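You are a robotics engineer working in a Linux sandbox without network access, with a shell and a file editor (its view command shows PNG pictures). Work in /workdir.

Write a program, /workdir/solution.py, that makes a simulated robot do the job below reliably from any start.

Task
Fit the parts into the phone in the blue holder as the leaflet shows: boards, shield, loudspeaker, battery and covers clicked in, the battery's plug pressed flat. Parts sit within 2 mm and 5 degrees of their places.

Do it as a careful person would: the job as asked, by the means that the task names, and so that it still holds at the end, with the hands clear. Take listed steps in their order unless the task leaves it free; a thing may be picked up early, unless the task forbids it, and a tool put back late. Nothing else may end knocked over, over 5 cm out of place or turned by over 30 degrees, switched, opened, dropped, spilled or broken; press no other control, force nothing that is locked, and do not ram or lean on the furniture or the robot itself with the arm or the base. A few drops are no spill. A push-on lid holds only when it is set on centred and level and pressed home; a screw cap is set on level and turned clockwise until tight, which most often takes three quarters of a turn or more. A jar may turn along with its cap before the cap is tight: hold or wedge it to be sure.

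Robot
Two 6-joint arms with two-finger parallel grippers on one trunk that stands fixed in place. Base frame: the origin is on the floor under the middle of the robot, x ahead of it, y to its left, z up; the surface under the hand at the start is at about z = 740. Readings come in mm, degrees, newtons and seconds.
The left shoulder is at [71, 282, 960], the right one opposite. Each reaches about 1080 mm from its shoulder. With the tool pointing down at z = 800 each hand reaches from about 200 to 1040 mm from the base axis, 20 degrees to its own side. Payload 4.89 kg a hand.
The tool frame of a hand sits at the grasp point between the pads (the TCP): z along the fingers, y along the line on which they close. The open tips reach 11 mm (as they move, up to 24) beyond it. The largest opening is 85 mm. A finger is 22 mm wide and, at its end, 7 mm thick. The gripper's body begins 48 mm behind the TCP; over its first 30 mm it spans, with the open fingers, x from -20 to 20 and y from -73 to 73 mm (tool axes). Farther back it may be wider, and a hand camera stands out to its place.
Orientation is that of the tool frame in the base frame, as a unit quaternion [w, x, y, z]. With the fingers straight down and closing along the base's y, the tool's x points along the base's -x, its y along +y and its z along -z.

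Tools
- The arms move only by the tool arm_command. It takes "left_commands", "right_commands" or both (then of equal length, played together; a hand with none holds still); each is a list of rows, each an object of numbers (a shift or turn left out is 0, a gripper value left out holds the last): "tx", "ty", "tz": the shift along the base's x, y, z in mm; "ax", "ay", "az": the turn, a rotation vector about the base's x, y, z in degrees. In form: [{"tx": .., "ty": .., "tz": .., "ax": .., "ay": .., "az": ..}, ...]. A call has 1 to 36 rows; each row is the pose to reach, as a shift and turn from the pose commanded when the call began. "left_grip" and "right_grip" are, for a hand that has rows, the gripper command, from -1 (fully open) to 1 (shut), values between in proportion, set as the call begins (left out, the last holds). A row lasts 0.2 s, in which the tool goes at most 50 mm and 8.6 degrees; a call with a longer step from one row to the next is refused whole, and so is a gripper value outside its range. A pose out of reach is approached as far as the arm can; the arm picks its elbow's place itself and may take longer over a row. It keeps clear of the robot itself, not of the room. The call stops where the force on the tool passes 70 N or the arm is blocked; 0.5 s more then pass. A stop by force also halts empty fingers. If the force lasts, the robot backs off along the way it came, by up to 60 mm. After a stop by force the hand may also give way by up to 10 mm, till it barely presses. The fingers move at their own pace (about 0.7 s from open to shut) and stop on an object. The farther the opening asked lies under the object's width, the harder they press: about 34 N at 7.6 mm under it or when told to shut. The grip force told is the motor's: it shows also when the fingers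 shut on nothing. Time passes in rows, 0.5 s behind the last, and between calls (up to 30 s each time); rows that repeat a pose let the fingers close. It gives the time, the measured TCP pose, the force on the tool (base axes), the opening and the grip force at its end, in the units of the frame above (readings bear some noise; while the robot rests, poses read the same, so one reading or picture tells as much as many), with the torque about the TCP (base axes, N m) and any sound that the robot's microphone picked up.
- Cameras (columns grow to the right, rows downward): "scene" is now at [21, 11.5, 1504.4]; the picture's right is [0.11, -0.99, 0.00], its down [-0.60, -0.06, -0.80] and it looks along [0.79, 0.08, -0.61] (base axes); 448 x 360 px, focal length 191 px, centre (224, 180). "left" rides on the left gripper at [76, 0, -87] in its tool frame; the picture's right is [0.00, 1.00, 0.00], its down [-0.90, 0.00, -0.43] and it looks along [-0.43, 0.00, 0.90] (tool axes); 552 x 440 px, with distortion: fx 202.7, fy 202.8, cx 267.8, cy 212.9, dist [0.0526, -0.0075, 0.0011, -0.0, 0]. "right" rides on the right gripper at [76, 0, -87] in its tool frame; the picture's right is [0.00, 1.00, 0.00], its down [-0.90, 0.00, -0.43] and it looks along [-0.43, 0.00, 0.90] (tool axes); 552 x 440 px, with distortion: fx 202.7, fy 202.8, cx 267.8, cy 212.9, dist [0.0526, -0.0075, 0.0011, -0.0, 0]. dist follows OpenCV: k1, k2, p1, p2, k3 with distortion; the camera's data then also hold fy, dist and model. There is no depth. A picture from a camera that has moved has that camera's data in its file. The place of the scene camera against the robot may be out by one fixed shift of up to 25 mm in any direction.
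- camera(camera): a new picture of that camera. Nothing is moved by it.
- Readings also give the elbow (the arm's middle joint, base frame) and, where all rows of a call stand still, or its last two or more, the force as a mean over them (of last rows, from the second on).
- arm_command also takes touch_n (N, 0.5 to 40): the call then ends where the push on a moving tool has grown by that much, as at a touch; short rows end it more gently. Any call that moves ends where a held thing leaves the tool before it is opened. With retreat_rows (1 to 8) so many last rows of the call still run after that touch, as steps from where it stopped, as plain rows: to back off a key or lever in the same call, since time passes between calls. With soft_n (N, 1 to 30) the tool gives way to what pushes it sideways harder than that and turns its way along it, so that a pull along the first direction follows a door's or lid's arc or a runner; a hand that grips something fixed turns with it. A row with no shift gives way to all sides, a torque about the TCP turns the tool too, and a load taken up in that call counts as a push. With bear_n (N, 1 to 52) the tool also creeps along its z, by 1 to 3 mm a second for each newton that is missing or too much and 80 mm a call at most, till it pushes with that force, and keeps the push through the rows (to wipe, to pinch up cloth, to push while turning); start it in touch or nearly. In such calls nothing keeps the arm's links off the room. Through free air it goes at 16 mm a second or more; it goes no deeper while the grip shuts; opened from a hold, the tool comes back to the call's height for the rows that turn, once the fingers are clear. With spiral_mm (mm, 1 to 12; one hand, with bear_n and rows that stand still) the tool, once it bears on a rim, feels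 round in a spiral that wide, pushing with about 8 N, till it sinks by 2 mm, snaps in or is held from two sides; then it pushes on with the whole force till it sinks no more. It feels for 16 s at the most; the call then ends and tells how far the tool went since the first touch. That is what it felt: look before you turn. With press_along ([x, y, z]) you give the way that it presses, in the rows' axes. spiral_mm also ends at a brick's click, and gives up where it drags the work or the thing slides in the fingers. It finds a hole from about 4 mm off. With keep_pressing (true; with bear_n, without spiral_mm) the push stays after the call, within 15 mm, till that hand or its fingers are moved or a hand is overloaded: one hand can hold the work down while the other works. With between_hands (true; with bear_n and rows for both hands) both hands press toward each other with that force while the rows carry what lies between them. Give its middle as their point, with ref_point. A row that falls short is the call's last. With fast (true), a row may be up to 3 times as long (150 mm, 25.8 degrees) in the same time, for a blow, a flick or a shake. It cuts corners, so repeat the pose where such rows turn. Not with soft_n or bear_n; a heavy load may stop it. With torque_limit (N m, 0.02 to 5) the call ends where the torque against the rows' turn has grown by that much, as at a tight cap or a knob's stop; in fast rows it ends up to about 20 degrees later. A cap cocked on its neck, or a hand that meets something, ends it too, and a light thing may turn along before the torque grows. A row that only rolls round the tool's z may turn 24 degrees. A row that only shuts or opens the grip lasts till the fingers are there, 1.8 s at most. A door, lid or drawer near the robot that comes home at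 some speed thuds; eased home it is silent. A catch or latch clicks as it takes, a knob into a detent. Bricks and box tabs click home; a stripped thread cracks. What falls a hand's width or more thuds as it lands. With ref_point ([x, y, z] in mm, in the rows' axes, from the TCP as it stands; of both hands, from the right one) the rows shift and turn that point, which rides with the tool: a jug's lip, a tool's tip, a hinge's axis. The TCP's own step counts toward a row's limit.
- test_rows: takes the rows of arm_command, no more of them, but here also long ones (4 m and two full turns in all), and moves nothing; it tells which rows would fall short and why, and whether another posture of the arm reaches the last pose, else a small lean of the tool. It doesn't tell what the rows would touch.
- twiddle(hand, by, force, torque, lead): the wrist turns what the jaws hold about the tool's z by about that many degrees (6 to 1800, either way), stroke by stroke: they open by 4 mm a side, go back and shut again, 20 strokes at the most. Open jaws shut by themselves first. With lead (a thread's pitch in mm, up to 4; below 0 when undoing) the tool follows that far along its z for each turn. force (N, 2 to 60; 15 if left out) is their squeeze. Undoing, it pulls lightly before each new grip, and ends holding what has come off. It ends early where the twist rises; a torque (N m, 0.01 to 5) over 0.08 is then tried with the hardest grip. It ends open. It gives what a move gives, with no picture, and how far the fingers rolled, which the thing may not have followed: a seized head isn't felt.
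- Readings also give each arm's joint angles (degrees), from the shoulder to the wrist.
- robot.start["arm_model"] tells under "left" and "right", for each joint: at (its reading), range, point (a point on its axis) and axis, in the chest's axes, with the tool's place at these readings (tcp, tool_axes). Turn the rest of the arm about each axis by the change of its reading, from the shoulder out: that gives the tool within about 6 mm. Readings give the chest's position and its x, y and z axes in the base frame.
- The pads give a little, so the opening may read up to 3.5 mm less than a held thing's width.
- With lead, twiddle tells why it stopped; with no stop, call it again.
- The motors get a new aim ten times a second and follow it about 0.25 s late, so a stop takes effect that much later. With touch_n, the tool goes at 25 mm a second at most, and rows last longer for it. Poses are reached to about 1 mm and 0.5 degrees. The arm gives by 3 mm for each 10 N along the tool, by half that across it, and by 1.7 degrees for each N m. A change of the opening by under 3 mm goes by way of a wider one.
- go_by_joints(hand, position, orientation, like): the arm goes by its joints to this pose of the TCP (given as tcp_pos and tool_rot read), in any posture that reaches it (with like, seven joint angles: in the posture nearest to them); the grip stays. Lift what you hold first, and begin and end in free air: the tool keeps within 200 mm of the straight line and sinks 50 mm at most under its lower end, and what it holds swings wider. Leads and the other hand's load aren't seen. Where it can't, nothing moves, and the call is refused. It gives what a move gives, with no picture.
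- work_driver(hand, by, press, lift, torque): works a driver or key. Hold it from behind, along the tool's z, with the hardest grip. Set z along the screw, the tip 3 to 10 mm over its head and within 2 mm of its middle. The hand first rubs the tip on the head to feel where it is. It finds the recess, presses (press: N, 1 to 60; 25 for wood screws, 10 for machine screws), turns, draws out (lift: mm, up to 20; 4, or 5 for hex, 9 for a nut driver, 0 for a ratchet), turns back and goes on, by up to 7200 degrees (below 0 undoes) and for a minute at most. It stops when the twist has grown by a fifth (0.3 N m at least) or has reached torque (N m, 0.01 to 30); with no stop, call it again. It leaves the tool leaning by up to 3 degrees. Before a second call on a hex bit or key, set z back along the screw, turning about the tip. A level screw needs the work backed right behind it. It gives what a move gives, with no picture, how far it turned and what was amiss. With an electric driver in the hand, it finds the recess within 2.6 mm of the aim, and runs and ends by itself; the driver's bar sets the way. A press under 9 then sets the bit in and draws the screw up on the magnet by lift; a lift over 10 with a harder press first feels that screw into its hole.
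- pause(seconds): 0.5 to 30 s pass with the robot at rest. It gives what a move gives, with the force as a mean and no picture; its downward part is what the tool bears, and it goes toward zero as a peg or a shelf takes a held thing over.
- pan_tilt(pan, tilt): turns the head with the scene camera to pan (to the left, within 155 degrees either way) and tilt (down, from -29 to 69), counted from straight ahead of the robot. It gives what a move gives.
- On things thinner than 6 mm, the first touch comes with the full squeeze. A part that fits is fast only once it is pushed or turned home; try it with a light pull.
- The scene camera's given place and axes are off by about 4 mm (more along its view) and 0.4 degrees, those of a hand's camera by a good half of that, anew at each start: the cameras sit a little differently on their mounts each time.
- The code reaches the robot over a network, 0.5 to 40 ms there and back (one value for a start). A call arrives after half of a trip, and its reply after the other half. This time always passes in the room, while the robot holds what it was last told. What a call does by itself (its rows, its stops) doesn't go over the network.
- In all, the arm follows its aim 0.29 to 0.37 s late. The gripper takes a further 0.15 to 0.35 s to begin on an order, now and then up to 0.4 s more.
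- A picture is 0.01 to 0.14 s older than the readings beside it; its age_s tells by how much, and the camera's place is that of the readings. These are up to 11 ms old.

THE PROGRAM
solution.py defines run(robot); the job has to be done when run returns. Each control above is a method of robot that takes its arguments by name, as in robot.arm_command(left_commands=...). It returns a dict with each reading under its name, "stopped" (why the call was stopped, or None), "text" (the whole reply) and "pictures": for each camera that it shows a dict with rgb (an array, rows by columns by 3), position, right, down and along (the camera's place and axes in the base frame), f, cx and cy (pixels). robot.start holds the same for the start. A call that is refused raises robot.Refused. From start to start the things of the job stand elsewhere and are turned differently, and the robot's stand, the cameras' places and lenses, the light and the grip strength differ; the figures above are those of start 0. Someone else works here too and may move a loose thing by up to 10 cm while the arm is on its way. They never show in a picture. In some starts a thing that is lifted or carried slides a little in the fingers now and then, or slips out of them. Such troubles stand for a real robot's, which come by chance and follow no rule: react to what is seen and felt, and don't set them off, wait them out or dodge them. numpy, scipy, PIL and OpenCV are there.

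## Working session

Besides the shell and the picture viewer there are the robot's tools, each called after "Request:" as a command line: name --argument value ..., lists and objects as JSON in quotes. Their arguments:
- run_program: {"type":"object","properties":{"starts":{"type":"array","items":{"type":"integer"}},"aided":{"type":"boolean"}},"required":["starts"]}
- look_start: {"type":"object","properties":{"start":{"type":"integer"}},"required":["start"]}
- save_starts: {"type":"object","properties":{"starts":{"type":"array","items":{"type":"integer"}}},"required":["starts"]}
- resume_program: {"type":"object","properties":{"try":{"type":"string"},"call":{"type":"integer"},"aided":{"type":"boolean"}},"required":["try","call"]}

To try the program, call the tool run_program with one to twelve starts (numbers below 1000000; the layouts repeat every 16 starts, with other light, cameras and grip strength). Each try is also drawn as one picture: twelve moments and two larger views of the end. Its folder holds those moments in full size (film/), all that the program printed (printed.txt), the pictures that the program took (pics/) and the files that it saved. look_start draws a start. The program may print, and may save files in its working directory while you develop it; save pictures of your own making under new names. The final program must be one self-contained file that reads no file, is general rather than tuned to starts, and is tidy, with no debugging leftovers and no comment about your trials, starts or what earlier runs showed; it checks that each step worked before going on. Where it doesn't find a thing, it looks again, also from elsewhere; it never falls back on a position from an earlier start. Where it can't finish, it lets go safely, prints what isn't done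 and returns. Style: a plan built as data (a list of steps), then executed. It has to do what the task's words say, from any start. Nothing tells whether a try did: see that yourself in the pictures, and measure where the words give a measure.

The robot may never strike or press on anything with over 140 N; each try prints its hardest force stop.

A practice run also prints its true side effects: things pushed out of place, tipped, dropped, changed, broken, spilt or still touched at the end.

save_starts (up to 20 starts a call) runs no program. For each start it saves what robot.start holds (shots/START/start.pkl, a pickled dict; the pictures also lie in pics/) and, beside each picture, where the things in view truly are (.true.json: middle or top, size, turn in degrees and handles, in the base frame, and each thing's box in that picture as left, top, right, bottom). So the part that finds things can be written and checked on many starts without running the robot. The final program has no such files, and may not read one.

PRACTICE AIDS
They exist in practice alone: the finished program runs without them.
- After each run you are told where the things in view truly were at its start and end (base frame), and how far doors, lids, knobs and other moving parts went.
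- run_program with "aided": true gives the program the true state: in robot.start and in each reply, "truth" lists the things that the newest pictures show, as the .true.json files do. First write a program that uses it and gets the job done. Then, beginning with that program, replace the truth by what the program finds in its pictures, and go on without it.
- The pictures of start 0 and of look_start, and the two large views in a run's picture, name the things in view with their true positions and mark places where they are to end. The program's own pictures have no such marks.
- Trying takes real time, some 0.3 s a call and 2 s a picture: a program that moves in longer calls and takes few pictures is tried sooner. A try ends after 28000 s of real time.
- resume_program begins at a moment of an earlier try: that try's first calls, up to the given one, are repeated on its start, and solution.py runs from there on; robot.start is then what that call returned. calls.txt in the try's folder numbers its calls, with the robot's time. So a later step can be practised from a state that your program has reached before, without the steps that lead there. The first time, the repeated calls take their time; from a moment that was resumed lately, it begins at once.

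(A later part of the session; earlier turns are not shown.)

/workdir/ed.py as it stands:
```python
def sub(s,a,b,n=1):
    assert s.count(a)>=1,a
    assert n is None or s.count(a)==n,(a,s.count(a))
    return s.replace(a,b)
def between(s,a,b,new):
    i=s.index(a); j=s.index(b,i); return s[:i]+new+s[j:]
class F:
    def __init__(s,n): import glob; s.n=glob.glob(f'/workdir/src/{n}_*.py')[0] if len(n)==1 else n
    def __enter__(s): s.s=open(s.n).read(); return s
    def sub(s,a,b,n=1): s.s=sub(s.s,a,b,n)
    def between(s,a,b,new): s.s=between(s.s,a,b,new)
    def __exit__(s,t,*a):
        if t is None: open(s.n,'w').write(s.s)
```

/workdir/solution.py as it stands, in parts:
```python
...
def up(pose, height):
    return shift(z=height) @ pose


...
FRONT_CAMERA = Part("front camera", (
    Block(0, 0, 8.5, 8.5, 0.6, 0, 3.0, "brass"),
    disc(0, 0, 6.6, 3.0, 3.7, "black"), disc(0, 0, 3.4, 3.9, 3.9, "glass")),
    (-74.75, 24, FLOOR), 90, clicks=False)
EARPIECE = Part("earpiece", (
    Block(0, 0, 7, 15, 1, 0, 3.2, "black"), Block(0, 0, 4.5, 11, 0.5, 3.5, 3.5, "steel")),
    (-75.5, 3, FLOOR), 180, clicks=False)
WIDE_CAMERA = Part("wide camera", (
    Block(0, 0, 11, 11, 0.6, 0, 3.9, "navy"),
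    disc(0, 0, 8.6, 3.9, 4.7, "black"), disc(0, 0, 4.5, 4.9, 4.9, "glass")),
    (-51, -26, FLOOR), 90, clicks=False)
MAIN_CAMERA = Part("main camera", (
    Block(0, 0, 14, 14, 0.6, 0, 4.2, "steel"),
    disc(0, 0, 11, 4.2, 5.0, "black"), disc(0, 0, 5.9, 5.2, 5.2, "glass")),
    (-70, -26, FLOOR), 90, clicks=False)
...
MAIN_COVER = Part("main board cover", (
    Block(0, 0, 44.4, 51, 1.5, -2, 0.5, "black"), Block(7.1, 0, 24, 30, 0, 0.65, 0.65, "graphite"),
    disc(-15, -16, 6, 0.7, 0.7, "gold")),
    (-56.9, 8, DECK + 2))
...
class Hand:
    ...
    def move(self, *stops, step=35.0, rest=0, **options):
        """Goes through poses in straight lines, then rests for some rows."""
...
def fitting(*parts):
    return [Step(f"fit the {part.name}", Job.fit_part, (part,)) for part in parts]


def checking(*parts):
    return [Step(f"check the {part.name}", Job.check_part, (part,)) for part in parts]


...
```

```bash
cd /workdir && wc -l src/*.py && cat src/g_job.py
```

```text
   68 src/a_head.py
  145 src/b_models.py
  221 src/c_vision.py
  131 src/d_search.py
  175 src/e_arm.py
  192 src/f_plan.py
  455 src/g_job.py
   69 src/z_debug.py
 1456 total


# ---------------------------------------------------------------- the job

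SURE, LIKELY = 0.22, 0.08       # likenesses
ATTEMPTS = 24
WORK_AREA = (180, 350)          # half its depth and half its width
LOOKOUTS = ((760, 0), (850, -60), (650, 0), (760, 250), (760, -250))
STATIONS = ((-50, -30), (20, 70), (-70, 170), (-60, 290), (40, 210))    # ahead of and beside the phone
CALIBRATION = ((0, 0, 70), (-75, 0, 30), (-25, 22, 35), (25, 0, 30), (75, 0, 30))   # spin, lean, height
ROLL = shift(0, WIDEST / 2, tip_length(WIDEST)) @ turn(x=4) @ shift(0, -WIDEST / 2, -tip_length(WIDEST))

Sighting = namedtuple("Sighting", "likeness stance pose")


def freedoms(part):
    return FLAT if part.period else (0, 1)


class Job:
    """What is known about the bench, and the steps that work on it."""

    def __init__(self, robot):
        self.hands = [Hand(robot, "left"), Hand(robot, "right")]
        self.hand = None
        self.holder = None      # the pose of the holder and of the phone in it
        self.overview = {}      # each hand's first views of the bench
        self.boards = []
        self.posts = {}         # where each part lay at first
        self.waiting = {}       # the parts that are still there
        self.last_seen = None   # where the part being fitted is thought to be
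        self.fitted = []

    def use(self, hand):
        """Makes a hand the one at work, with the other one out of the way."""
        if hand is not self.hand:
            self.hand = None
            next(other for other in self.hands if other is not hand).park()
            hand.move(shift(660, 100 * hand.outward, BENCH_HEIGHT + 190) @ pointing(), step=45, rest=2)
            hand.trim(1)
            self.hand = hand
        return hand

    def hands_for(self, point):
        """Both hands, the one on the side of a point first; over the phone, the one at work."""
        aside = point[1] - self.holder[1, 3]
        return sorted(self.hands, key=lambda hand: -hand.outward * aside - 220 * (hand is self.hand))

    def reach_over(self, site, opening, least_lean=0):
        """Takes a hand that gets to a site, and tells its pose there."""
        for hand in self.hands_for(site[:3, 3]):
            pose = hand.over(site, opening, least_lean)
            if pose is not None:
                self.use(hand)
                return pose
        raise Trouble("it is out of reach")

    def home(self, part):
        return self.holder @ shift(*part.place)

    def over_holder(self, pose):
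        return outside(HOLDER[0], (inv(self.holder) @ pose)[:3, 3]) < 0

    def lies_true(self, part, pose, slack):
        """Whether a part lies well enough to be pressed.

        A pocket squares a part by itself, and touch tells best if one without catches is in.
        """
        seen = inv(self.home(part)) @ pose
        limits = (2, 35, 12) if not part.clicks else (1.4, 5, 8) if part in POCKETED else (1.4, 5, 3.6)
        return np.all((norm(seen[:2, 3]), tilt_of(seen), abs(yaw_of(seen))) < slack * np.array(limits))

    def relief(self, *more):
        """All that the fingers have to keep clear of."""
        return Relief([*self.boards, (self.holder, SHELL),
                       *((pose, (post(part),)) for part, pose in self.posts.items()),
                       *((pose, part.blocks + part.spurs) for part, pose in self.waiting.items()),
                       *((self.home(part), part.blocks) for part in self.fitted), *more])

    # ------------------------------------------------------------ looking

    def find_phone(self):
        """Looks for the blue holder from one lookout after another."""
        hand = self.use(self.hands[0])
        for x, y in LOOKOUTS:
            view = hand.look_from(hand.towards(shift(x, y, BENCH_HEIGHT + 200), WIDEST, 15))
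            for pose, length, width in patches([view], shift(x, y, BENCH_HEIGHT - BENCH), 350,
                                               lambda red, green, blue: (blue > 1.4 * red) & (blue > green)):
                if abs(length - HOLDER[0].length) < 25 and abs(width - HOLDER[0].width) < 25:
                    self.holder = fit([view], HOLDER, pose, scales=(4, 2))[0]
                    return
        raise Trouble("the blue holder is not in sight")

    def calibrate(self, side):
        """Measures the phone, and on it the mount, the sharpness and the colours of a hand's camera."""
        hand = self.use(next(hand for hand in self.hands if hand.side == side))
        middle = self.holder[:3, 3] + (0, 25 * hand.outward, 0)
        site = shift(*middle) @ turn(z=np.degrees(np.arctan2(*(middle - hand.root)[1::-1])) / 2)
        views = [hand.look_from(hand.towards(site @ shift(30, 0, height), WIDEST, lean, spin))
                 for spin, lean, height in CALIBRATION]
        pose, _ = fit_mount(views, HOLDER, self.holder, FLAT, (4, 2))
        pose, _ = max((fit(views, EMPTY_PHONE, pose @ turn(z=yaw), scales=(2,)) for yaw in (0, 180)),
                      key=lambda found: found[1])
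        pose, match = fit_mount(views, EMPTY_PHONE, pose, FLAT, (2, 1))
        if match < 0.8:
            raise Trouble("the holder does not show an empty phone")
        self.holder = moved(pose, gap(pose, self.holder) / 2) if self.overview else pose
        hand.mount, hand.blur = views[0].mount, views[0].blur
        ends = carry(pose, np.hstack([grid((14, 34), 2) + (x, 0, 4) for x in (-60, -48, 64)]))
        hand.cast = np.median(np.vstack([colours[seen] for colours, seen in
                                         (view.sample(ends) for view in views)]), 0) / GREY
        self.overview[hand] = self.survey(hand)

    def survey(self, hand, ahead=0, aside=0):
        """Views of the phone and of the bench on a hand's side of it."""
        self.use(hand)
        sites = [shift(*self.holder[:3, 3]) @ shift(x + ahead, (y + aside) * hand.outward, 100) for x, y in STATIONS]
        return [hand.look_from(hand.towards(site, WIDEST)) for site in sites]

    def plane(self, level):
        """The middle of the work area, at some height in the phone's axes."""
        return shift(*self.holder[:3, 3]) @ shift(-60, 0, level)

    def candidates(self, part, views, levels):
        """The poses at which a part seems to lie, leaving out those of other parts."""
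        others = [self.home(other) for other in self.fitted] + list(self.waiting.values())
        return [pose for score, pose in spot(views, part, [self.plane(level) for level in levels], WORK_AREA, 4, 1.2)
                if score > -0.1 and all(norm(gap(other, pose)[:2]) > 3 for other in others)]

    def find_parts(self):
        """Notes the boards and the parts on them. One that is missed is searched for when its turn comes."""
        views = sum(self.overview.values(), [])
        boards = patches(views, self.plane(BOARD), np.add(WORK_AREA, 50),
                         lambda red, green, blue: (blue > 0.85 * red) & (red > 0.87 * blue) & (green > 0.9 * GREY))
        self.boards = [(pose, (Block(0, 0, length, width, 0, 0, 0),)) for pose, length, width in boards
                       if 150 < width and length < 240]
        for part in PARTS:
            for pose in [pose for pose in self.candidates(part, views, (POST,)) if not self.over_holder(pose)][:1]:
                self.posts[part] = self.waiting[part] = pose

    def inspect(self, shapes, point, views):
        """Looks closely for any of a part's stances near a point, each time from two more sides."""
        opening, aside = min(WIDEST, shapes[0].body.length + 40), point[1] - self.holder[1, 3]
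        site = shift(point[0] - 8, self.holder[1, 3] + np.clip(aside, -310, 310), BENCH_HEIGHT + 40)
        above = self.reach_over(site, opening)
        inward = -np.sign(aside) if abs(aside) > 110 else self.hand.outward
        poses = [self.hand.towards(site @ shift(11, 70 * inward, 5), opening), above]
        if views:
            poses = [self.hand.towards(site @ shift(50, 0, 5), opening, 0, spin) for spin in (0, 80 * inward)]
        views += [self.hand.look_from(pose, opening) for pose in poses]
        return max((self.measure(shape, point, views) for shape in shapes),
                   key=lambda seen: seen.likeness + min(seen.likeness, 0.2) * (seen.stance in PARTS))

    def measure(self, part, point, views):
        """The best sighting of a part, in one stance, near a point."""
        relief = self.relief()
        ground = relief.under(point + grid(16, 2))
        heights = np.arange(ground.min(), max(ground.max(), self.holder[2, 3]) + 5, 2.4)
        score, pose = locate(views, part, point, heights)
        if tilt_of(pose) < 0.1:
            pose = spot(views, part, [self.resting(part, pose, relief)], 4, 1, 0.8)[0][1]
            pose = fit(views, part.blocks, pose, freedoms(part), (1,))[0]
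            score = spot(views, part, [pose], 0, 1, 0.8)[0][0]
        if part not in PARTS:       # a rim can look like an overturned part, but then mostly aslant or afloat
            score -= tilt_of(pose) / 120 + max(0, -1 - relief.rise(carry(pose, part.underside))) / 20
        yaw = yaw_of(inv(self.holder) @ pose)
        return Sighting(score, part, pose @ turn(z=wrap(yaw, part.period or 1) - yaw))

    def resting(self, part, pose, relief):
        """Brings the pose of a level part to the height of what it most likely lies on."""
        rises = [relief.rise(carry(pose, points)) for points in (part.underside, (0, 0, part.body.base))]
        if norm(gap(pose, self.home(part))[:2]) < 2.5:
            rises.insert(0, gap(pose, self.home(part))[2] + AJAR * part.clicks)
        elif not self.over_holder(pose):
            rises.insert(0, self.holder[2, 3] + POST - pose[2, 3])
        rise = next((rise for rise in rises if -1.3 < rise < 2), min(rises, key=abs))
        return up(pose, rise) if rise > -5 else pose

    def strays(self, part, hand, views):
        """The points at which the bench has changed most, other than by the work done."""
        points = grid(WORK_AREA, 1)
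        change = changes(self.overview[hand], views, self.plane(0), points)
        points = carry(self.plane(0), points)
        for other, pose in [*self.posts.items(), *((other, self.home(other)) for other in self.fitted)]:
            if other not in self.waiting:
                change[outside(other.body, carry(inv(pose), points)) < 5] = 0
        change = cv2.GaussianBlur(change, (0, 0), part.body.width / 4)
        for _ in range(2):
            point = points[np.unravel_index(change.argmax(), change.shape)]
            change[norm(points - point, axis=2) < 1.5 * part.body.width] = 0
            yield point

    def guesses(self, part, troubled):
        """Where to look for a part, where it was last and then all over: point, credit and stances."""
        if self.last_seen is not None:
            yield self.last_seen[:3, 3], 0.15, stances(part) if troubled else (part,)
        first, second = sorted(self.hands, key=lambda hand: hand is not self.hand)
        for hand, ahead, aside in ((first, 0, 0), (first, -50, -40), (second, 0, 0)):
            views = self.survey(hand, ahead, aside)
            if not ahead:
                yield from ((point, 0.05, stances(part)) for point in self.strays(part, hand, views))
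            yield from ((pose[:3, 3], 0, (part,)) for pose in self.candidates(part, views, (BENCH, BOARD, 0, DECK)))

    def find(self, part, doubts):
        """Tells how and where a part lies. Doubts are poses at which the fingers did not find it."""
        best = Sighting(LIKELY, None, None)
        for point, credit, shapes in self.guesses(part, bool(doubts)):
            if all(hand.over(shift(*point), WIDEST) is None for hand in self.hands):
                continue
            views = []
            for again in (False, True):
                score, stance, pose = self.inspect(shapes, point, views)
                misses = sum(norm(gap(pose, doubt)[:2]) < 3 for doubt in doubts)
                seen = Sighting(score + credit - 0.05 * misses, stance, pose)
                if seen.likeness > SURE and (again or stance is part and not misses):
                    return seen
                if seen.likeness < -0.05:
                    break
            best = max(best, seen, key=lambda found: found.likeness)
        if best.pose is None:
            raise Trouble("it is not in sight")
        return best

    # ------------------------------------------------------------ handling

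    def pick(self, part, pose, grasp):
        """Takes a part up. Returns its pose in the tool's axes.

        Where it barely fits between the fingers, one comes down first and closes up to it.
        """
        hand, span = self.use(grasp.hand), grasp.grip.span
        opening, snug = min(WIDEST, span + ROOM), span + ROOM > WIDEST
        target = grasp.tool @ shift(y=2.5) @ ROLL if snug else grasp.tool
        hand.hover(target, opening, (1, 0.7, 1))
        if hand.touch(up(target, -3 * grasp.grounded)):
            if gap(target, hand.pose)[2] > 1.3:
                raise Trouble("the fingers meet something on the way down")
            hand.move(up(hand.aim, 0.7 if snug else -1))
        elif not grasp.grounded:
            hand.settle(target, (1.2, 1.2, 0.4), hop=(0.7, 0.7, 2))
        if snug:
            level = hand.aim @ inv(ROLL) @ shift(y=-4)
            hand.move(level @ ROLL, level @ ROLL, level, step=1.5, rest=2)
        else:
            hand.set_opening(span + 2, rest=2)
        hand.set_opening(span - np.interp(span, (10, 20, 50, 84), (2.5, 4, 5, 8)))
        if not hand.holding or abs(hand.opening - span) > 1:
            hand.set_opening(opening)
            raise Trouble("the fingers did not close on it")
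        held = frame((inv(hand.pose) @ pose)[:3, 3] * (1, 0, 1), inv(grasp.grip.tool)[:3, :3])
        hand.move(up(hand.aim, max(10, self.holder[2, 3] + 14 - pose[2, 3])), step=6, rest=2)
        return self.in_hand(part, held)

    def in_hand(self, part, held):
        """Looks where a part sits along the pads, which centre and square it."""
        view = self.hand.look()
        expected = view.tool @ held
        seen, match = fit([view], part.blocks, expected, (0, 1), (1,))
        if not self.hand.holding:
            raise Trouble("it is not in the fingers")
        if match < 0.5 or norm(gap(expected, seen)) > 1.6:
            return held
        return frame((inv(view.tool) @ seen)[:3, 3] * (1, 0, 1), held[:3, :3])

    def put(self, part, held, grasp):
        """Carries a part low over the clearest ground, and lets it go just over its goal."""
        hand, span = self.hand, grasp.grip.span
        loose = [other for other in self.fitted if not other.clicks]
        relief = self.relief(*((up(self.home(other), 1.2), other.blocks) for other in loose))

        def load(tool):
            return carry(tool, np.r_[finger_points(span, 6), carry(held, part.underside - (0, 0, 0.5))])

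        def release_pose(goal):
            return up(goal @ inv(held), relief.rise(load(goal @ inv(held))) + 0.7)

        start, end = (hand.aim @ held)[:3, 3], grasp.goal[:3, 3]
        corners = [end] + list(self.holder[:3, 3] + grid((40, 200), 20).reshape(-1, 3) - (120, 0, 0))
        corner, highest = relief.way(start, end, corners, part)
        release, self.last_seen = release_pose(grasp.goal), None
        hand.move(*(up(tool, highest + 5 - load(tool)[:, 2].min())
                    for tool in (hand.aim, shift(*corner - end) @ release, release)), step=25, rest=3)
        if not hand.holding:
            raise Trouble("it left the fingers")
        self.last_seen = grasp.goal

        view = hand.look()
        sunk, match = fit([view], part.blocks, view.tool @ held, (2,), (1,))
        if match > 0.5 and gap(view.tool @ held, sunk)[2] < -1:
            held = inv(view.tool) @ sunk
        seen, match = fit([view], HOLDER, self.holder, scales=(1,))
        drift = gap(grasp.goal, seen @ inv(self.holder) @ grasp.goal)
        release = release_pose(moved(grasp.goal, drift / 2) if match > 0.8 and norm(drift) < 1.5 else grasp.goal)
        hand.trim(0.4)
        hand.move(release, step=3, rest=1)
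        hand.settle(release, (0.3, 0.3, 0.6))
        hand.set_opening(min(WIDEST, span + 4))
        hand.move(up(hand.aim, 8), step=4)

    def push(self, pose, push):
        """Slides a part along with the shut fingertips."""
        hand = self.use(push.hand)
        hand.hover(push.tool, 0, (0.5, 0.5, 0.6))
        hand.touch(up(push.tool, -1 * push.grounded))
        height, way = gap(push.tool, hand.aim)[2], gap(push.tool, push.end)[:3]
        if height > 1.3:
            raise Trouble("the fingers do not get down behind it")
        start = hand.aim
        hand.touch(up(push.end, height), force=4)
        self.last_seen = shift(*gap(start, hand.aim)[:3] - 3 * way / norm(way)) @ pose
        back = shift(*-1.5 * way / norm(way)) @ hand.aim
        hand.move(back, back, up(back, 9), step=3)

    def press(self, part):
        """Presses a part that lies at its place down with the shut fingertips. Tells if it is home."""
        middle = self.home(part) @ shift(3 * (part is CHARGING_BOARD), 0, part.top)
        seated = self.reach_over(middle @ turn(z=90), 0, 20)
        hand = self.hand
        hand.hover(seated, 0, (0.8, 0.6, 2))
        if not hand.touch(up(seated, -3)):
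            raise Trouble("there is nothing to press")
        for push in (3, 5):
            hand.move(up(hand.aim, -push), step=1, rest=2)
            height = gap(seated, hand.pose)[2]
            if self.clicked() or not part.clicks:
                break
        hand.move(up(seated, 10), step=3)
        return self.clicked() if part.clicks else -0.9 < height < 0.7

    def clicked(self):
        return any("snap" in hand.sounds for hand in self.hands)

    def let_go(self):
        """Sets down whatever the hand at work holds, and lifts the fingers away."""
        hand = self.hand
        if hand is None:
            return
        if hand.holding:
            hand.touch(up(hand.aim, -40))
            hand.set_opening(min(WIDEST, hand.opening + 6))
        hand.move(up(hand.aim, 10), step=4)

    # ------------------------------------------------------------ the steps

    def fit_part(self, part):
        """Looks where a part lies and does what that calls for, till the part is home."""
        tried, doubts, presses = [], [], 0
        self.last_seen = self.waiting.pop(part, None)
        for hand in self.hands:
            hand.sounds = ""
        for _ in range(ATTEMPTS):
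            _, stance, pose = self.find(part, doubts)
            self.last_seen = pose
            if not tried and part in self.posts and norm(gap(pose, self.posts[part])[:3]) < 25:
                self.posts[part] = pose
            slack = (min(1.3, 0.95 + 0.05 * len(tried)), 0.45, 0)[presses]
            presses = presses + 1 if stance is part and self.lies_true(part, pose, slack) else 0
            try:
                if not presses:
                    self.bring_home(stance, pose, tried)
                elif self.press(part):
                    self.fitted.append(part)
                    return
            except Trouble as trouble:
                print(f"The {part.name}: {trouble}. Looking again.")
                doubts.append(pose)
                self.let_go()
        raise Trouble("it does not go into its place")

    def check_part(self, part):
        """Makes sure that the work beside a part without catches has left it in its place."""
        self.fitted.remove(part)
        self.waiting[part] = self.home(part)
        self.fit_part(part)

    def bring_home(self, part, pose, tried):
        """Moves a part towards its place; an overturned one to the holder's edge, off which it tips over."""
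        outward = -np.sign(self.holder[0, 1]) * (HOLDER[0].width / 2 + max(1, part.body.length / 7))
        brink = self.holder @ shift(72, outward, HOLDER[0].face) @ turn(z=90)
        spare = shift(-130) @ up(self.holder, BENCH - part.body.base)
        goal = self.home(part) if part in PARTS else brink
        relief = self.relief((pose, part.spurs))
        move = Planner(part, self.hands_for(pose[:3, 3]), relief, goal, spare, tried).best(pose)
        tried.append(move.tool)
        if isinstance(move, Push):
            self.push(pose, move)
        else:
            self.put(part, self.pick(part, pose, move), move)

    def press_plug(self):
        """Follows the plug's arc down with the shut fingertips, then feels that it lies flat."""
        def site(angle):
            return self.holder @ shift(-31, 7.5, 7.5) @ turn(y=angle) @ shift(-12) @ turn(y=-angle) @ turn(z=90)

        flat = self.reach_over(site(0), 0, 20)
        arc = [site(angle) @ inv(site(0)) @ flat for angle in range(70, -1, -10)]
        for push in (5, 8, 12):
            self.hand.travel(up(arc[0], 8), 0, rest=4)
            self.hand.move(*arc, up(flat, -push), step=1.2, rest=3)
            height = gap(flat, self.hand.pose)[2]
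            self.hand.move(up(flat, 14), step=3)
            if height < 0.2:
                return
        raise Trouble("it does not go flat")

    def clear_hands(self):
        if self.hand is not None:
            self.hand.park()
        self.hand = None


Step = namedtuple("Step", "words action arguments", defaults=[()])


def fitting(*parts):
    return [Step(f"fit the {part.name}", Job.fit_part, (part,)) for part in parts]


def checking(*parts):
    return [Step(f"check the {part.name}", Job.check_part, (part,)) for part in parts]


PLAN = [
    Step("find the phone", Job.find_phone),
    Step("measure the phone with the left camera", Job.calibrate, ("left",)),
    Step("measure the phone with the right camera", Job.calibrate, ("right",)),
    Step("find the parts", Job.find_parts),
    *fitting(FRONT_CAMERA, EARPIECE, WIDE_CAMERA, MAIN_CAMERA, MAIN_BOARD, SHIELD),
    *checking(FRONT_CAMERA, EARPIECE),
    *fitting(MOTOR, CHARGING_BOARD, LOUDSPEAKER),
    *checking(MOTOR),
    *fitting(ANTENNA_COVER, BATTERY),
    Step("press the battery's plug flat", Job.press_plug),
    *fitting(MAIN_COVER),
    *checking(WIDE_CAMERA, MAIN_CAMERA),
]


def run(robot):
    """Works through the plan, then takes the hands away."""
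    job = Job(robot)
    for number, step in enumerate(PLAN):
        try:
            step.action(job, *step.arguments)
        except (Trouble, robot.Refused) as trouble:
            print(f"Could not {step.words}: {trouble}.")
            print("Not done: " + "; ".join(left.words for left in PLAN[number:]) + ".")
            break
    else:
        print("All parts are fitted and the plug is flat.")
    try:
        job.let_go()
        job.clear_hands()
    except (Trouble, robot.Refused) as trouble:
        print(f"Could not take the hand away: {trouble}.")
```

```bash
cd /workdir && cat src/e_arm.py && cat src/x_plug.py x_plug.py 2>/dev/null; cat mk.sh; cat vf.py
```

```text
# ---------------------------------------------------------------- the hands

ARM_SPAN = 803.0        # shoulder to wrist, with the elbow still a little bent
STEEPEST = 42           # the lean at which the hand camera still clears the bench
CLEAR_HEIGHT = BENCH_HEIGHT + 33        # fingertips at this height pass over the work
ROW_KEYS = ("tx", "ty", "tz", "ax", "ay", "az")


class Trouble(Exception):
    """A step did not work out."""


def pointing(lean=0.0):
    """The tool's turn with the fingers down, closing along y and leaning out along x."""
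    return turn(y=180 - lean)


@lru_cache(maxsize=None)
def finger_points(opening, stroke=0):
    """Points on the ends and backs of the fingers while they open by a stroke, in the tool's axes."""
    across = np.linspace(-PAD - 0.3, PAD + 0.3, 13)
    section = [(y, 0) for y in np.linspace(0, 7.5 + stroke / 2, 7)] + [(9.5 + stroke / 2, 7), (12 + stroke / 2, 14)]
    return np.array([(x, side * (opening / 2 + y), tip_length(opening) - back)
                     for x, side, (y, back) in product(across, (-1, 1), section)])


class Hand:
    """One arm with its gripper and its camera."""

    def __init__(self, robot, side):
        self.robot, self.side, self.reply = robot, side, robot.start
        self.outward = 1 if side == "left" else -1
        self.root = np.add(robot.start["chest position"], robot.start["arm_model"][side]["point"][0])
        self.aim = self.pose
        self.mount, self.blur, self.cast = MOUNT, 1.0, 1.0
        self.camera_offsets, self.sounds = [], ""

    def reading(self, name):
        return np.array(self.reply[f"{self.side}_{name}"], float)

    @property
    def pose(self):
        w, x, y, z = self.reading("tool_rot")
        return frame(self.reading("tcp_pos"), Rotation.from_quat((x, y, z, w)).as_matrix())

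    @property
    def opening(self):
        return float(self.reading("grip_width"))

    @property
    def holding(self):
        return self.opening > 2 and self.reading("gripper_force") > 1.5

    def stretch(self, pose):
        """The distance from shoulder to wrist that a pose of the tool asks for."""
        wrist = pose[:3, 3] - 242 * pose[:3, 2] - self.root
        swing = np.arctan2(wrist[1], wrist[0]) + self.outward * np.arcsin(min(1, 134 / norm(wrist[:2])))
        hinge = np.array([-np.sin(swing), np.cos(swing), 0])
        link = np.cross(pose[:3, 2], hinge)
        wrist -= 100 * link / norm(link)
        return norm(wrist - hinge * (wrist @ hinge))

    def reaches(self, pose):
        """Whether the tool can get to a pose from above, with its camera not on the far side."""
        return (pose[0, 0] < 0.2 and abs(pose[1, 2]) < 0.4 and -0.4 < -pose[2, 0] < np.sin(np.radians(STEEPEST + 1))
                and max(self.stretch(pose), self.stretch(up(pose, 25))) < ARM_SPAN)

    def over(self, site, opening, least_lean=0):
        """The pose that has the near corners of the fingertips at a site, leaning as reach demands."""
        for lean in range(least_lean, STEEPEST + 1, 2):
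            pose = site @ pointing(lean) @ shift(-PAD, 0, -tip_length(opening))
            if self.reaches(pose):
                return pose
        return None

    def towards(self, site, opening, least_lean=0, spin=0):
        """A pose to look from: over a site, or as near to it as the arm gets with a slight lean."""
        for back in range(0, 500, 4):
            pose = (site @ shift(-back) @ pointing(least_lean + min(back, 48) / 2) @ turn(z=spin)
                    @ shift(0, 0, -tip_length(opening)))
            if self.stretch(pose) < ARM_SPAN:
                return pose
        raise Trouble("a place to look from is out of reach")

    def play(self, poses, opening=None, **options):
        """Runs through poses, one a row. Tells whether a touch that was asked for ended them."""
        if opening is not None:
            options[f"{self.side}_grip"] = float(np.clip(1 - 2 * opening / WIDEST, -1, 1))
        for first in range(0, len(poses), 36):
            batch = poses[first:first + 36]
            rows = [dict(zip(ROW_KEYS, map(float, gap(self.aim, pose)))) for pose in batch]
            self.reply = self.robot.arm_command(**{f"{self.side}_commands": rows}, **options)
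            self.sounds += self.reply.get("heard") or ""
            stopped = self.reply["stopped"] or ""
            if "as was asked" in stopped:
                way = gap(self.aim, batch[-1])
                done = gap(self.aim, self.pose)[:3] @ way[:3] / (way[:3] @ way[:3] + 1e-9)
                self.aim = moved(self.aim, way * done)
                return True
            if stopped or "out of reach" in self.reply["text"]:
                self.aim = self.pose
                raise Trouble(stopped.split(";")[0] or "a pose was out of reach")
            self.aim = batch[-1]
        return False

    def move(self, *stops, step=35.0, rest=0, **options):
        """Goes through poses in straight lines, then rests for some rows."""
        poses = []
        for start, end in zip((self.aim,) + stops, stops):
            way = gap(start, end)
            if moved(start, way / 2)[0, 0] > 0.5:       # the wrist cannot turn round by the far side
                way[3:] *= 1 - 360 / norm(way[3:])
            rows = int(max(1, np.ceil(norm(way[:3]) / step), np.ceil(norm(way[3:]) / 8)))
            poses += [moved(start, way * (i + 1) / rows) for i in range(rows)]
        return self.play(poses + [stops[-1]] * rest, **options)

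    def trim(self, share):
        """Rows count from the commanded pose, which creeps; this draws its estimate to the measured one."""
        self.aim = moved(self.aim, gap(self.aim, self.pose) * share)

    def travel(self, pose, opening, rest=3):
        """Takes the empty hand to a pose, over the top of the work."""
        def raised(tool):
            return up(tool, max(0, CLEAR_HEIGHT - carry(tool, finger_points(0))[:, 2].min()))

        if norm(gap(self.aim, raised(self.aim))) > 1:
            self.move(raised(self.aim), step=10)
        self.move(raised(pose), pose, opening=opening, rest=rest)
        self.trim(0.15)

    def touch(self, pose, force=2.0):
        """Goes slowly towards a pose. Tells whether it met something on the way."""
        return self.move(pose, step=0.7, touch_n=force)

    def set_opening(self, opening, rest=4):
        self.play([self.aim] * rest, opening)

    def settle(self, target, tolerance, hop=(1.5, 1.5, 2)):
        """Brings the fingertips to a pose, within tolerances along the pads, across them and in height.

        The joints stick at small steps, so the hand hops there.
        """
        tip, axes = (0, 0, tip_length(self.opening)), turn(z=yaw_of(target))[:3, :3]
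        for tries in range(15):
            miss = (carry(target, tip) - carry(self.pose, tip)) @ axes
            if np.all(np.abs(miss) <= np.add(tolerance, 0.02 * tries)) or norm(self.reading("wrist_force")) > 4:
                return
            self.trim(0.2)
            self.play([shift(*hop) @ target, target, target])

    def hover(self, target, opening, tolerance):
        """Takes the empty hand to just over a pose."""
        self.travel(up(target, 14), opening)
        self.move(up(target, 6), step=4, rest=1)
        self.settle(up(target, 6), tolerance)

    def park(self):
        rise = float(np.clip(BENCH_HEIGHT + 180 - self.aim[2, 3], 0, 140))
        self.move(shift(-0.1 * rise, 0, 0.3 * rise) @ self.aim, shift(-0.6 * rise, 0, rise) @ self.aim,
                  shift(540, 440 * self.outward, BENCH_HEIGHT + 250) @ pointing(), step=45)

    def look(self):
        """Takes a picture. The tool's pose is the mean of its reading and of the camera's."""
        picture = self.robot.camera(camera=self.side)["pictures"][self.side]
        axes = Rotation.from_matrix(np.c_[picture["right"], picture["down"], picture["along"]])
        apart = gap(self.pose, frame(picture["position"], axes.as_matrix()) @ inv(MOUNT))
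        self.camera_offsets.append(apart[:3].copy())
        apart[:3] -= np.median(self.camera_offsets, 0)
        return View(picture, moved(self.pose, apart / 2), self.opening, self.mount, self.blur, self.cast)

    def look_from(self, pose, opening=WIDEST):
        self.travel(pose, opening)
        return self.look()

def state(j):
    T = {t['name']: t for c in ('right', 'scene') for t in j.hand.robot.r.camera(camera=c).get('truth') or []}
    return f"{T['battery ribbon plug']['now']}" + ''.join(f" {p.name[0]}{T[p.name]['tilt']}" for p in PARTS[:4] if T.get(p.name, {}).get('tilt'))
def trial(j):
    rng = np.random.default_rng(1); j.hand = hand = j.hands[1]
    hand.aim = up(hand.aim, -4.3); hand.move(up(hand.aim, 7), step=1); hand.move(up(hand.aim, 12), step=3); print('first', state(j))
    for step in (0.6, 1, 3):
        out = []
        for k in range(10):
            j.holder = shift(915, 0, 750) @ shift(*rng.normal(0, 0.4, 2)) @ turn(z=-90)
            flat = j.reach_over(j.holder @ shift(-43, 7.5, 7.5) @ turn(z=90), 0, 20)
            hand.travel(up(flat, 8), 0); hand.move(up(flat, -5), step=1.2, rest=3)
            if step < 3: hand.move(up(flat, 2), step=step)
            hand.move(up(flat, 14), step=3); out.append(state(j))
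        print(step, ' | '.join(out))
PLAN = [Step('plug', trial)]
cd /workdir; cat src/[a-g]_*.py src/z_debug.py "$@" > solution.py; python3 -c "import solution"; date
# rectified looks at the hidden parts in clean runs: the last picture in which each is seen before its cover is on
import sys,glob,json,cv2,numpy as np,importlib.util
from solution import *
PH=[(815,-50),(865,50),(765,-50),(915,-100),(865,-50),(965,-50),(915,-100),(815,-50),(815,-150),(915,0),(865,-100),(765,-100),(765,50),(765,0),(865,50),(815,0)]
def pics(r):
    for f in sorted(glob.glob(f'{r}/pics/*.json'),key=lambda f:int(f.split('/')[-1].split('_')[0])):
        if 'scene' in f or 'true' in f: continue
        j=json.load(open(f)); j['file']=f[:-4]+'png'; yield j
def mk(j):
    cam=frame(j['position'],Rotation.from_matrix(np.c_[j['right'],j['down'],j['along']]).as_matrix())
    return View(dict(j,rgb=cv2.imread(j['file'])[...,::-1]),cam@inv(MOUNT),50,MOUNT,1.0)
def rect(v,ph,x,half=(26,40),k=4):
    p=grid(half,1/k)[::-1]+(x,0,6.5); return np.ascontiguousarray(v.sample(carry(ph,p))[0][...,::-1]).astype(np.uint8)
def colour(v,ph,part):
    c,ok=v.sample(carry(ph,grid(2,1)+(part.place[0],part.place[1],6.5))); return c.reshape(-1,3).mean(0),ok.all()
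if __name__=='__main__':
    tiles=[]
    for r in sorted(glob.glob(f'runs/{sys.argv[1]}_*')):
        s=int(r.split('start')[1]); ph=shift(*PH[s%16],750)@turn(z=-90); P=[j for j in pics(r) if j['position'][2]<930][::-1]; row=[]
        for part,x,test in ((SHIELD,-57,lambda c:c[0]>1.22*c[1] and c[0]>90),(MOTOR,60,lambda c:c[0]>1.7*c[1])):
            im=np.zeros((321,209,3),np.uint8)
            for j in P:
                if norm(np.array(j['position'][:2])+(70,0)-carry(ph,part.place)[:2])>(150 if part is SHIELD else 90): continue
                v=mk(j); c,ok=colour(v,ph,part)
                if ok and test(c) and (part is MOTOR or colour(v,ph,FRONT_CAMERA)[1] and colour(v,ph,EARPIECE)[1]):
                    im=rect(v,ph,x); cv2.putText(im,f"{s} {j['file'].split('/')[-1][:4]}",(2,14),0,.5,(0,255,255),1); break
            row.append(im)
        tiles.append(np.hstack(row))
    while len(tiles)%4: tiles.append(tiles[0]*0)
    cv2.imwrite('pics/hidden.png',np.vstack([np.hstack(tiles[i:i+4]) for i in range(0,len(tiles),4)]))
```

```bash
cd /workdir && cat src/a_head.py src/b_models.py
```

```text
"""Fit the parts into the phone in the blue holder, in the leaflet's order.

Lengths are in mm, angles in degrees, forces in N. Poses are 4 x 4 matrices.
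"""
from collections import namedtuple
from dataclasses import dataclass, replace
from functools import lru_cache
from itertools import product

import cv2
import numpy as np
from numpy.linalg import inv, norm
from scipy.spatial.transform import Rotation
from scipy.special import ndtr


# ---------------------------------------------------------------- geometry

def frame(position=(0, 0, 0), axes=np.eye(3)):
    pose = np.eye(4)
    pose[:3, :3], pose[:3, 3] = axes, position
    return pose


def shift(x=0.0, y=0.0, z=0.0):
    return frame((x, y, z))


def turn(x=0.0, y=0.0, z=0.0):
    return frame(axes=Rotation.from_rotvec((x, y, z), degrees=True).as_matrix())


def from_six(six):
    return shift(*six[:3]) @ turn(*six[3:])


def to_six(pose):
    return np.r_[pose[:3, 3], Rotation.from_matrix(pose[:3, :3]).as_rotvec(degrees=True)]


def gap(start, end):
    """The shift and the turn, in the base's axes, that lead from one pose to another."""
    return np.r_[end[:3, 3] - start[:3, 3], to_six(end @ inv(start))[3:]]


def moved(pose, six):
    """The pose after a shift and a turn about its own origin, both in the base's axes."""
    return frame(pose[:3, 3] + six[:3], turn(*six[3:])[:3, :3] @ pose[:3, :3])


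def up(pose, height):
    return shift(z=height) @ pose


def carry(pose, points):
    return np.asarray(points, float) @ pose[:3, :3].T + pose[:3, 3]


def yaw_of(pose):
    return np.degrees(np.arctan2(pose[1, 0], pose[0, 0]))


def tilt_of(pose):
    return np.degrees(np.arccos(np.clip(pose[2, 2], -1, 1)))


def wrap(angle, period=360):
    return (angle + period / 2) % period - period / 2


# ---------------------------------------------------------------- the things

# A rounded box between two heights. It is a flat patch where they are equal,
# and a pocket where its face lies under its base.
Block = namedtuple("Block", "x y length width radius base face material", defaults=[None])


def disc(x, y, diameter, base, face, material=None):
    return Block(x, y, diameter, diameter, diameter / 2, base, face, material)


@dataclass(frozen=True, eq=False)
class Part:
    """A part of the phone, with its shape in its own axes."""
    name: str
    blocks: tuple           # the first one is the body
    place: tuple            # where its origin belongs, in the phone's axes
    period: int = 360       # the turn after which it looks the same; 0 if it is round
    clicks: bool = True
    spurs: tuple = ()       # what stands up from it while it is loose

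    @property
    def body(self):
        return self.blocks[0]

    @property
    def top(self):
        return max(block.face for block in self.blocks)

    @property
    def underside(self):
        xs, ys = (np.linspace(1 - size / 2, size / 2 - 1, int(size / 2)) for size in self.body[2:4])
        return np.array(list(product(xs, ys, [self.body.base])))

    def extent(self, side):
        """Its size towards the side at some turn, and along that side."""
        return self.body[3:1:-1] if side % 180 == 90 else self.body[2:4]


COLOURS = {"black": (27, 27, 28), "glass": (24, 27, 37), "graphite": (50, 51, 55),
           "steel": (72, 71, 72), "white": (100, 100, 106), "gold": (92, 72, 38),
           "yellow": (92, 72, 22), "copper": (91, 69, 62), "red": (87, 30, 30),
           "green": (29, 54, 31), "blue": (40, 50, 84), "navy": (25, 37, 64), "brass": (76, 60, 34)}
GREY = 64               # the phone's frame, on the same scale

BENCH_HEIGHT = 740.0
BENCH, BOARD, POST = -10.0, -5.0, 2.0               # heights in the phone's axes
FLOOR, DECK, RIM = 3.0, 5.5, 8.5
PLAY = 0.35             # between a part and the walls of its pocket
AJAR = 1.4              # how high a part rests on its catches before it clicks in

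FRONT_CAMERA = Part("front camera", (
    Block(0, 0, 8.5, 8.5, 0.6, 0, 3.0, "brass"),
    disc(0, 0, 6.6, 3.0, 3.7, "black"), disc(0, 0, 3.4, 3.9, 3.9, "glass")),
    (-74.75, 24, FLOOR), 90, clicks=False)
EARPIECE = Part("earpiece", (
    Block(0, 0, 7, 15, 1, 0, 3.2, "black"), Block(0, 0, 4.5, 11, 0.5, 3.5, 3.5, "steel")),
    (-75.5, 3, FLOOR), 180, clicks=False)
WIDE_CAMERA = Part("wide camera", (
    Block(0, 0, 11, 11, 0.6, 0, 3.9, "navy"),
    disc(0, 0, 8.6, 3.9, 4.7, "black"), disc(0, 0, 4.5, 4.9, 4.9, "glass")),
    (-51, -26, FLOOR), 90, clicks=False)
MAIN_CAMERA = Part("main camera", (
    Block(0, 0, 14, 14, 0.6, 0, 4.2, "steel"),
    disc(0, 0, 11, 4.2, 5.0, "black"), disc(0, 0, 5.9, 5.2, 5.2, "glass")),
    (-70, -26, FLOOR), 90, clicks=False)
MAIN_BOARD = Part("main board", (
    Block(0, 0, 32, 47, 0.5, 0, 1.8, "green"), Block(-4, 2, 17.4, 22.4, 0, 1.8, 3.0, "black"),
    Block(11, 0.5, 4.6, 10, 0, 2.1, 2.1, "gold"), Block(-9.9, -18.1, 7, 6, 0, 1.8, 2.8, "white"),
    Block(8.1, -18.1, 6, 4, 0, 1.8, 2.6, "steel")),
    (-53, 7.5, FLOOR))
SHIELD = Part("copper shield can", (
    Block(0, 0, 19.8, 25, 0.5, -1.2, 0.55, "copper"),),
    (-57, 9.5, FLOOR + 3), 180)
MOTOR = Part("vibration motor", (
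    disc(0, 0, 10, 0, 3.4, "steel"), disc(0, 0, 6.7, 3.4, 3.4, "red")),
    (66, 26.5, FLOOR), 0, clicks=False)
CHARGING_BOARD = Part("charging board", (
    Block(0, 0, 22, 26, 0.5, 0, 1.8, "blue"), Block(7.2, 0, 7.3, 9, 0.5, 1.8, 3.9, "white")),
    (66, 5, FLOOR))
LOUDSPEAKER = Part("loudspeaker box", (
    Block(0, 0, 22, 22, 1.5, 0, 4.7, "black"), Block(-3.5, 0, 11, 15, 0.5, 5, 5, "white"),
    Block(8.6, 0, 2.4, 16, 0.5, 5, 5, "red")),
    (66, -22, FLOOR))
ANTENNA_COVER = Part("white antenna cover", (
    Block(0, 0, 24, 43, 2, -2, 0.5, "white"), Block(8, 0, 3, 32, 0.5, 0.6, 0.6, "gold")),
    (65.8, 12, DECK + 2))
BATTERY = Part("yellow-edged phone battery", (
    Block(0, 0, 84, 58, 1, 0, 4.1, "white"), Block(-39, 0, 6, 58, 0, 0, 4.3, "yellow")),
    (9, 0, FLOOR), spurs=(Block(-47, 8, 11, 8, 0, 0, 14),))
MAIN_COVER = Part("main board cover", (
    Block(0, 0, 44.4, 51, 1.5, -2, 0.5, "black"), Block(7.1, 0, 24, 30, 0, 0.65, 0.65, "graphite"),
    disc(-15, -16, 6, 0.7, 0.7, "gold")),
    (-56.9, 8, DECK + 2))

POCKETED = (FRONT_CAMERA, EARPIECE, WIDE_CAMERA, MAIN_CAMERA, MAIN_BOARD, MOTOR,
            CHARGING_BOARD, LOUDSPEAKER, BATTERY)
PARTS = POCKETED + (SHIELD, ANTENNA_COVER, MAIN_COVER)

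SCREWS = [(x, y) for x in (-90, 90) for y in (-44, 44)]
HOLDER = ((Block(0, 0, 196, 104, 6, BENCH, 3.9),)
          + tuple(disc(x, y, 9, 4, 5.8) for x, y in SCREWS)
          + tuple(disc(x, y, 4, 6.5, 6.5) for x, y in SCREWS))
BAY_MARKS = (Block(9, 12, 84, 8, 0, 2.9, 2.9), Block(9, -14, 84, 12, 0, 2.9, 2.9),
             Block(26, -1, 15, 7, 0, 2.9, 2.9))
BRASS_DOTS = tuple(disc(x, y, 3.4, 5.65, 5.65) for x, y in
                   ((-32, 33), (48, 33), (76, 23), (48, -33), (-41, -33), (-60, -34)))


def post(part):
    """The top of the post on which a part waits on its board."""
    return Block(0, 0, 0.7 * part.body.length, 0.7 * part.body.width, 0, 0, 0)


def pocket(part):
    body = part.body
    radius = 0 if part.period else body.radius + PLAY
    return Block(*part.place[:2], body.length + 2 * PLAY, body.width + 2 * PLAY, radius, DECK, FLOOR)


@lru_cache(maxsize=None)
def stances(part):
    """How a part can lie: the right way up or, if it is a small one, on its back or on its edge."""
    body, thickness = part.body, (part.body.face + part.top) / 2
    back = replace(part, blocks=(body._replace(face=part.top),))
    edge = replace(part, blocks=(body._replace(length=thickness, radius=0.5, face=body.length),), period=180)
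    return (part,) if part.clicks else (part, back, edge)


POCKETS = tuple(pocket(part) for part in POCKETED)
EMPTY_PHONE = HOLDER + BAY_MARKS + BRASS_DOTS + POCKETS
SHELL = (Block(0, 0, 197.5, 105.5, 6, BENCH, 3.9), *HOLDER[1:],        # the holder, with a margin
         Block(0, 0, 164, 76, 8, 0, RIM), Block(0, 0, 160, 72, 6, RIM, DECK), *POCKETS)

PAD = 11.0              # half the width of a finger
WIDEST = 85.0
MOUNT = shift(75.7, 0, -86.8) @ turn(y=-25.5) @ turn(z=90)      # the hand camera on the tool


def tip_length(opening):
    """How far the fingertips reach beyond the TCP."""
    return np.interp(opening, (0, 12.7, 26.3, 42.8, 54, 64.3, 75, 85.2),
                     (24.1, 24.3, 23.7, 22.0, 20.2, 18.0, 14.9, 10.9))
```

```bash
cd /workdir && python3 - <<'E'
from ed import *
with F('e') as f:
    f.sub('''    def set_opening(self, opening, rest=4):''','''    def ease_off(self, contact):
        """Ends a push so slowly that it does not jolt the work, then lifts the fingers."""
        self.move(up(contact, 2), step=0.5)
        self.move(up(contact, 12), step=3)

    def set_opening(self, opening, rest=4):''')
with F('g') as f:
    f.sub('''        hand.move(up(seated, 10), step=3)
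''','''        hand.ease_off(seated)
''')
    f.sub('''            self.hand.move(up(flat, 14), step=3)
''','''            self.hand.ease_off(flat)
''')
    f.sub('''    *fitting(MAIN_COVER),
''','''    *checking(FRONT_CAMERA, EARPIECE, WIDE_CAMERA, MAIN_CAMERA),
    *fitting(MAIN_COVER),
''')
E
cat src/[a-g]_*.py > solution.py && python3 -c "import solution" && diff solution.py old/clean_028.py
```

```text
702,706d701
<     def ease_off(self, contact):
<         """Ends a push so slowly that it does not jolt the work, then lifts the fingers."""
<         self.move(up(contact, 2), step=0.5)
<         self.move(up(contact, 12), step=3)
< 
1264c1259
<         hand.ease_off(seated)
---
>         hand.move(up(seated, 10), step=3)
1338c1333
<             self.hand.ease_off(flat)
---
>             self.hand.move(up(flat, 14), step=3)
1371d1365
<     *checking(FRONT_CAMERA, EARPIECE, WIDE_CAMERA, MAIN_CAMERA),
```

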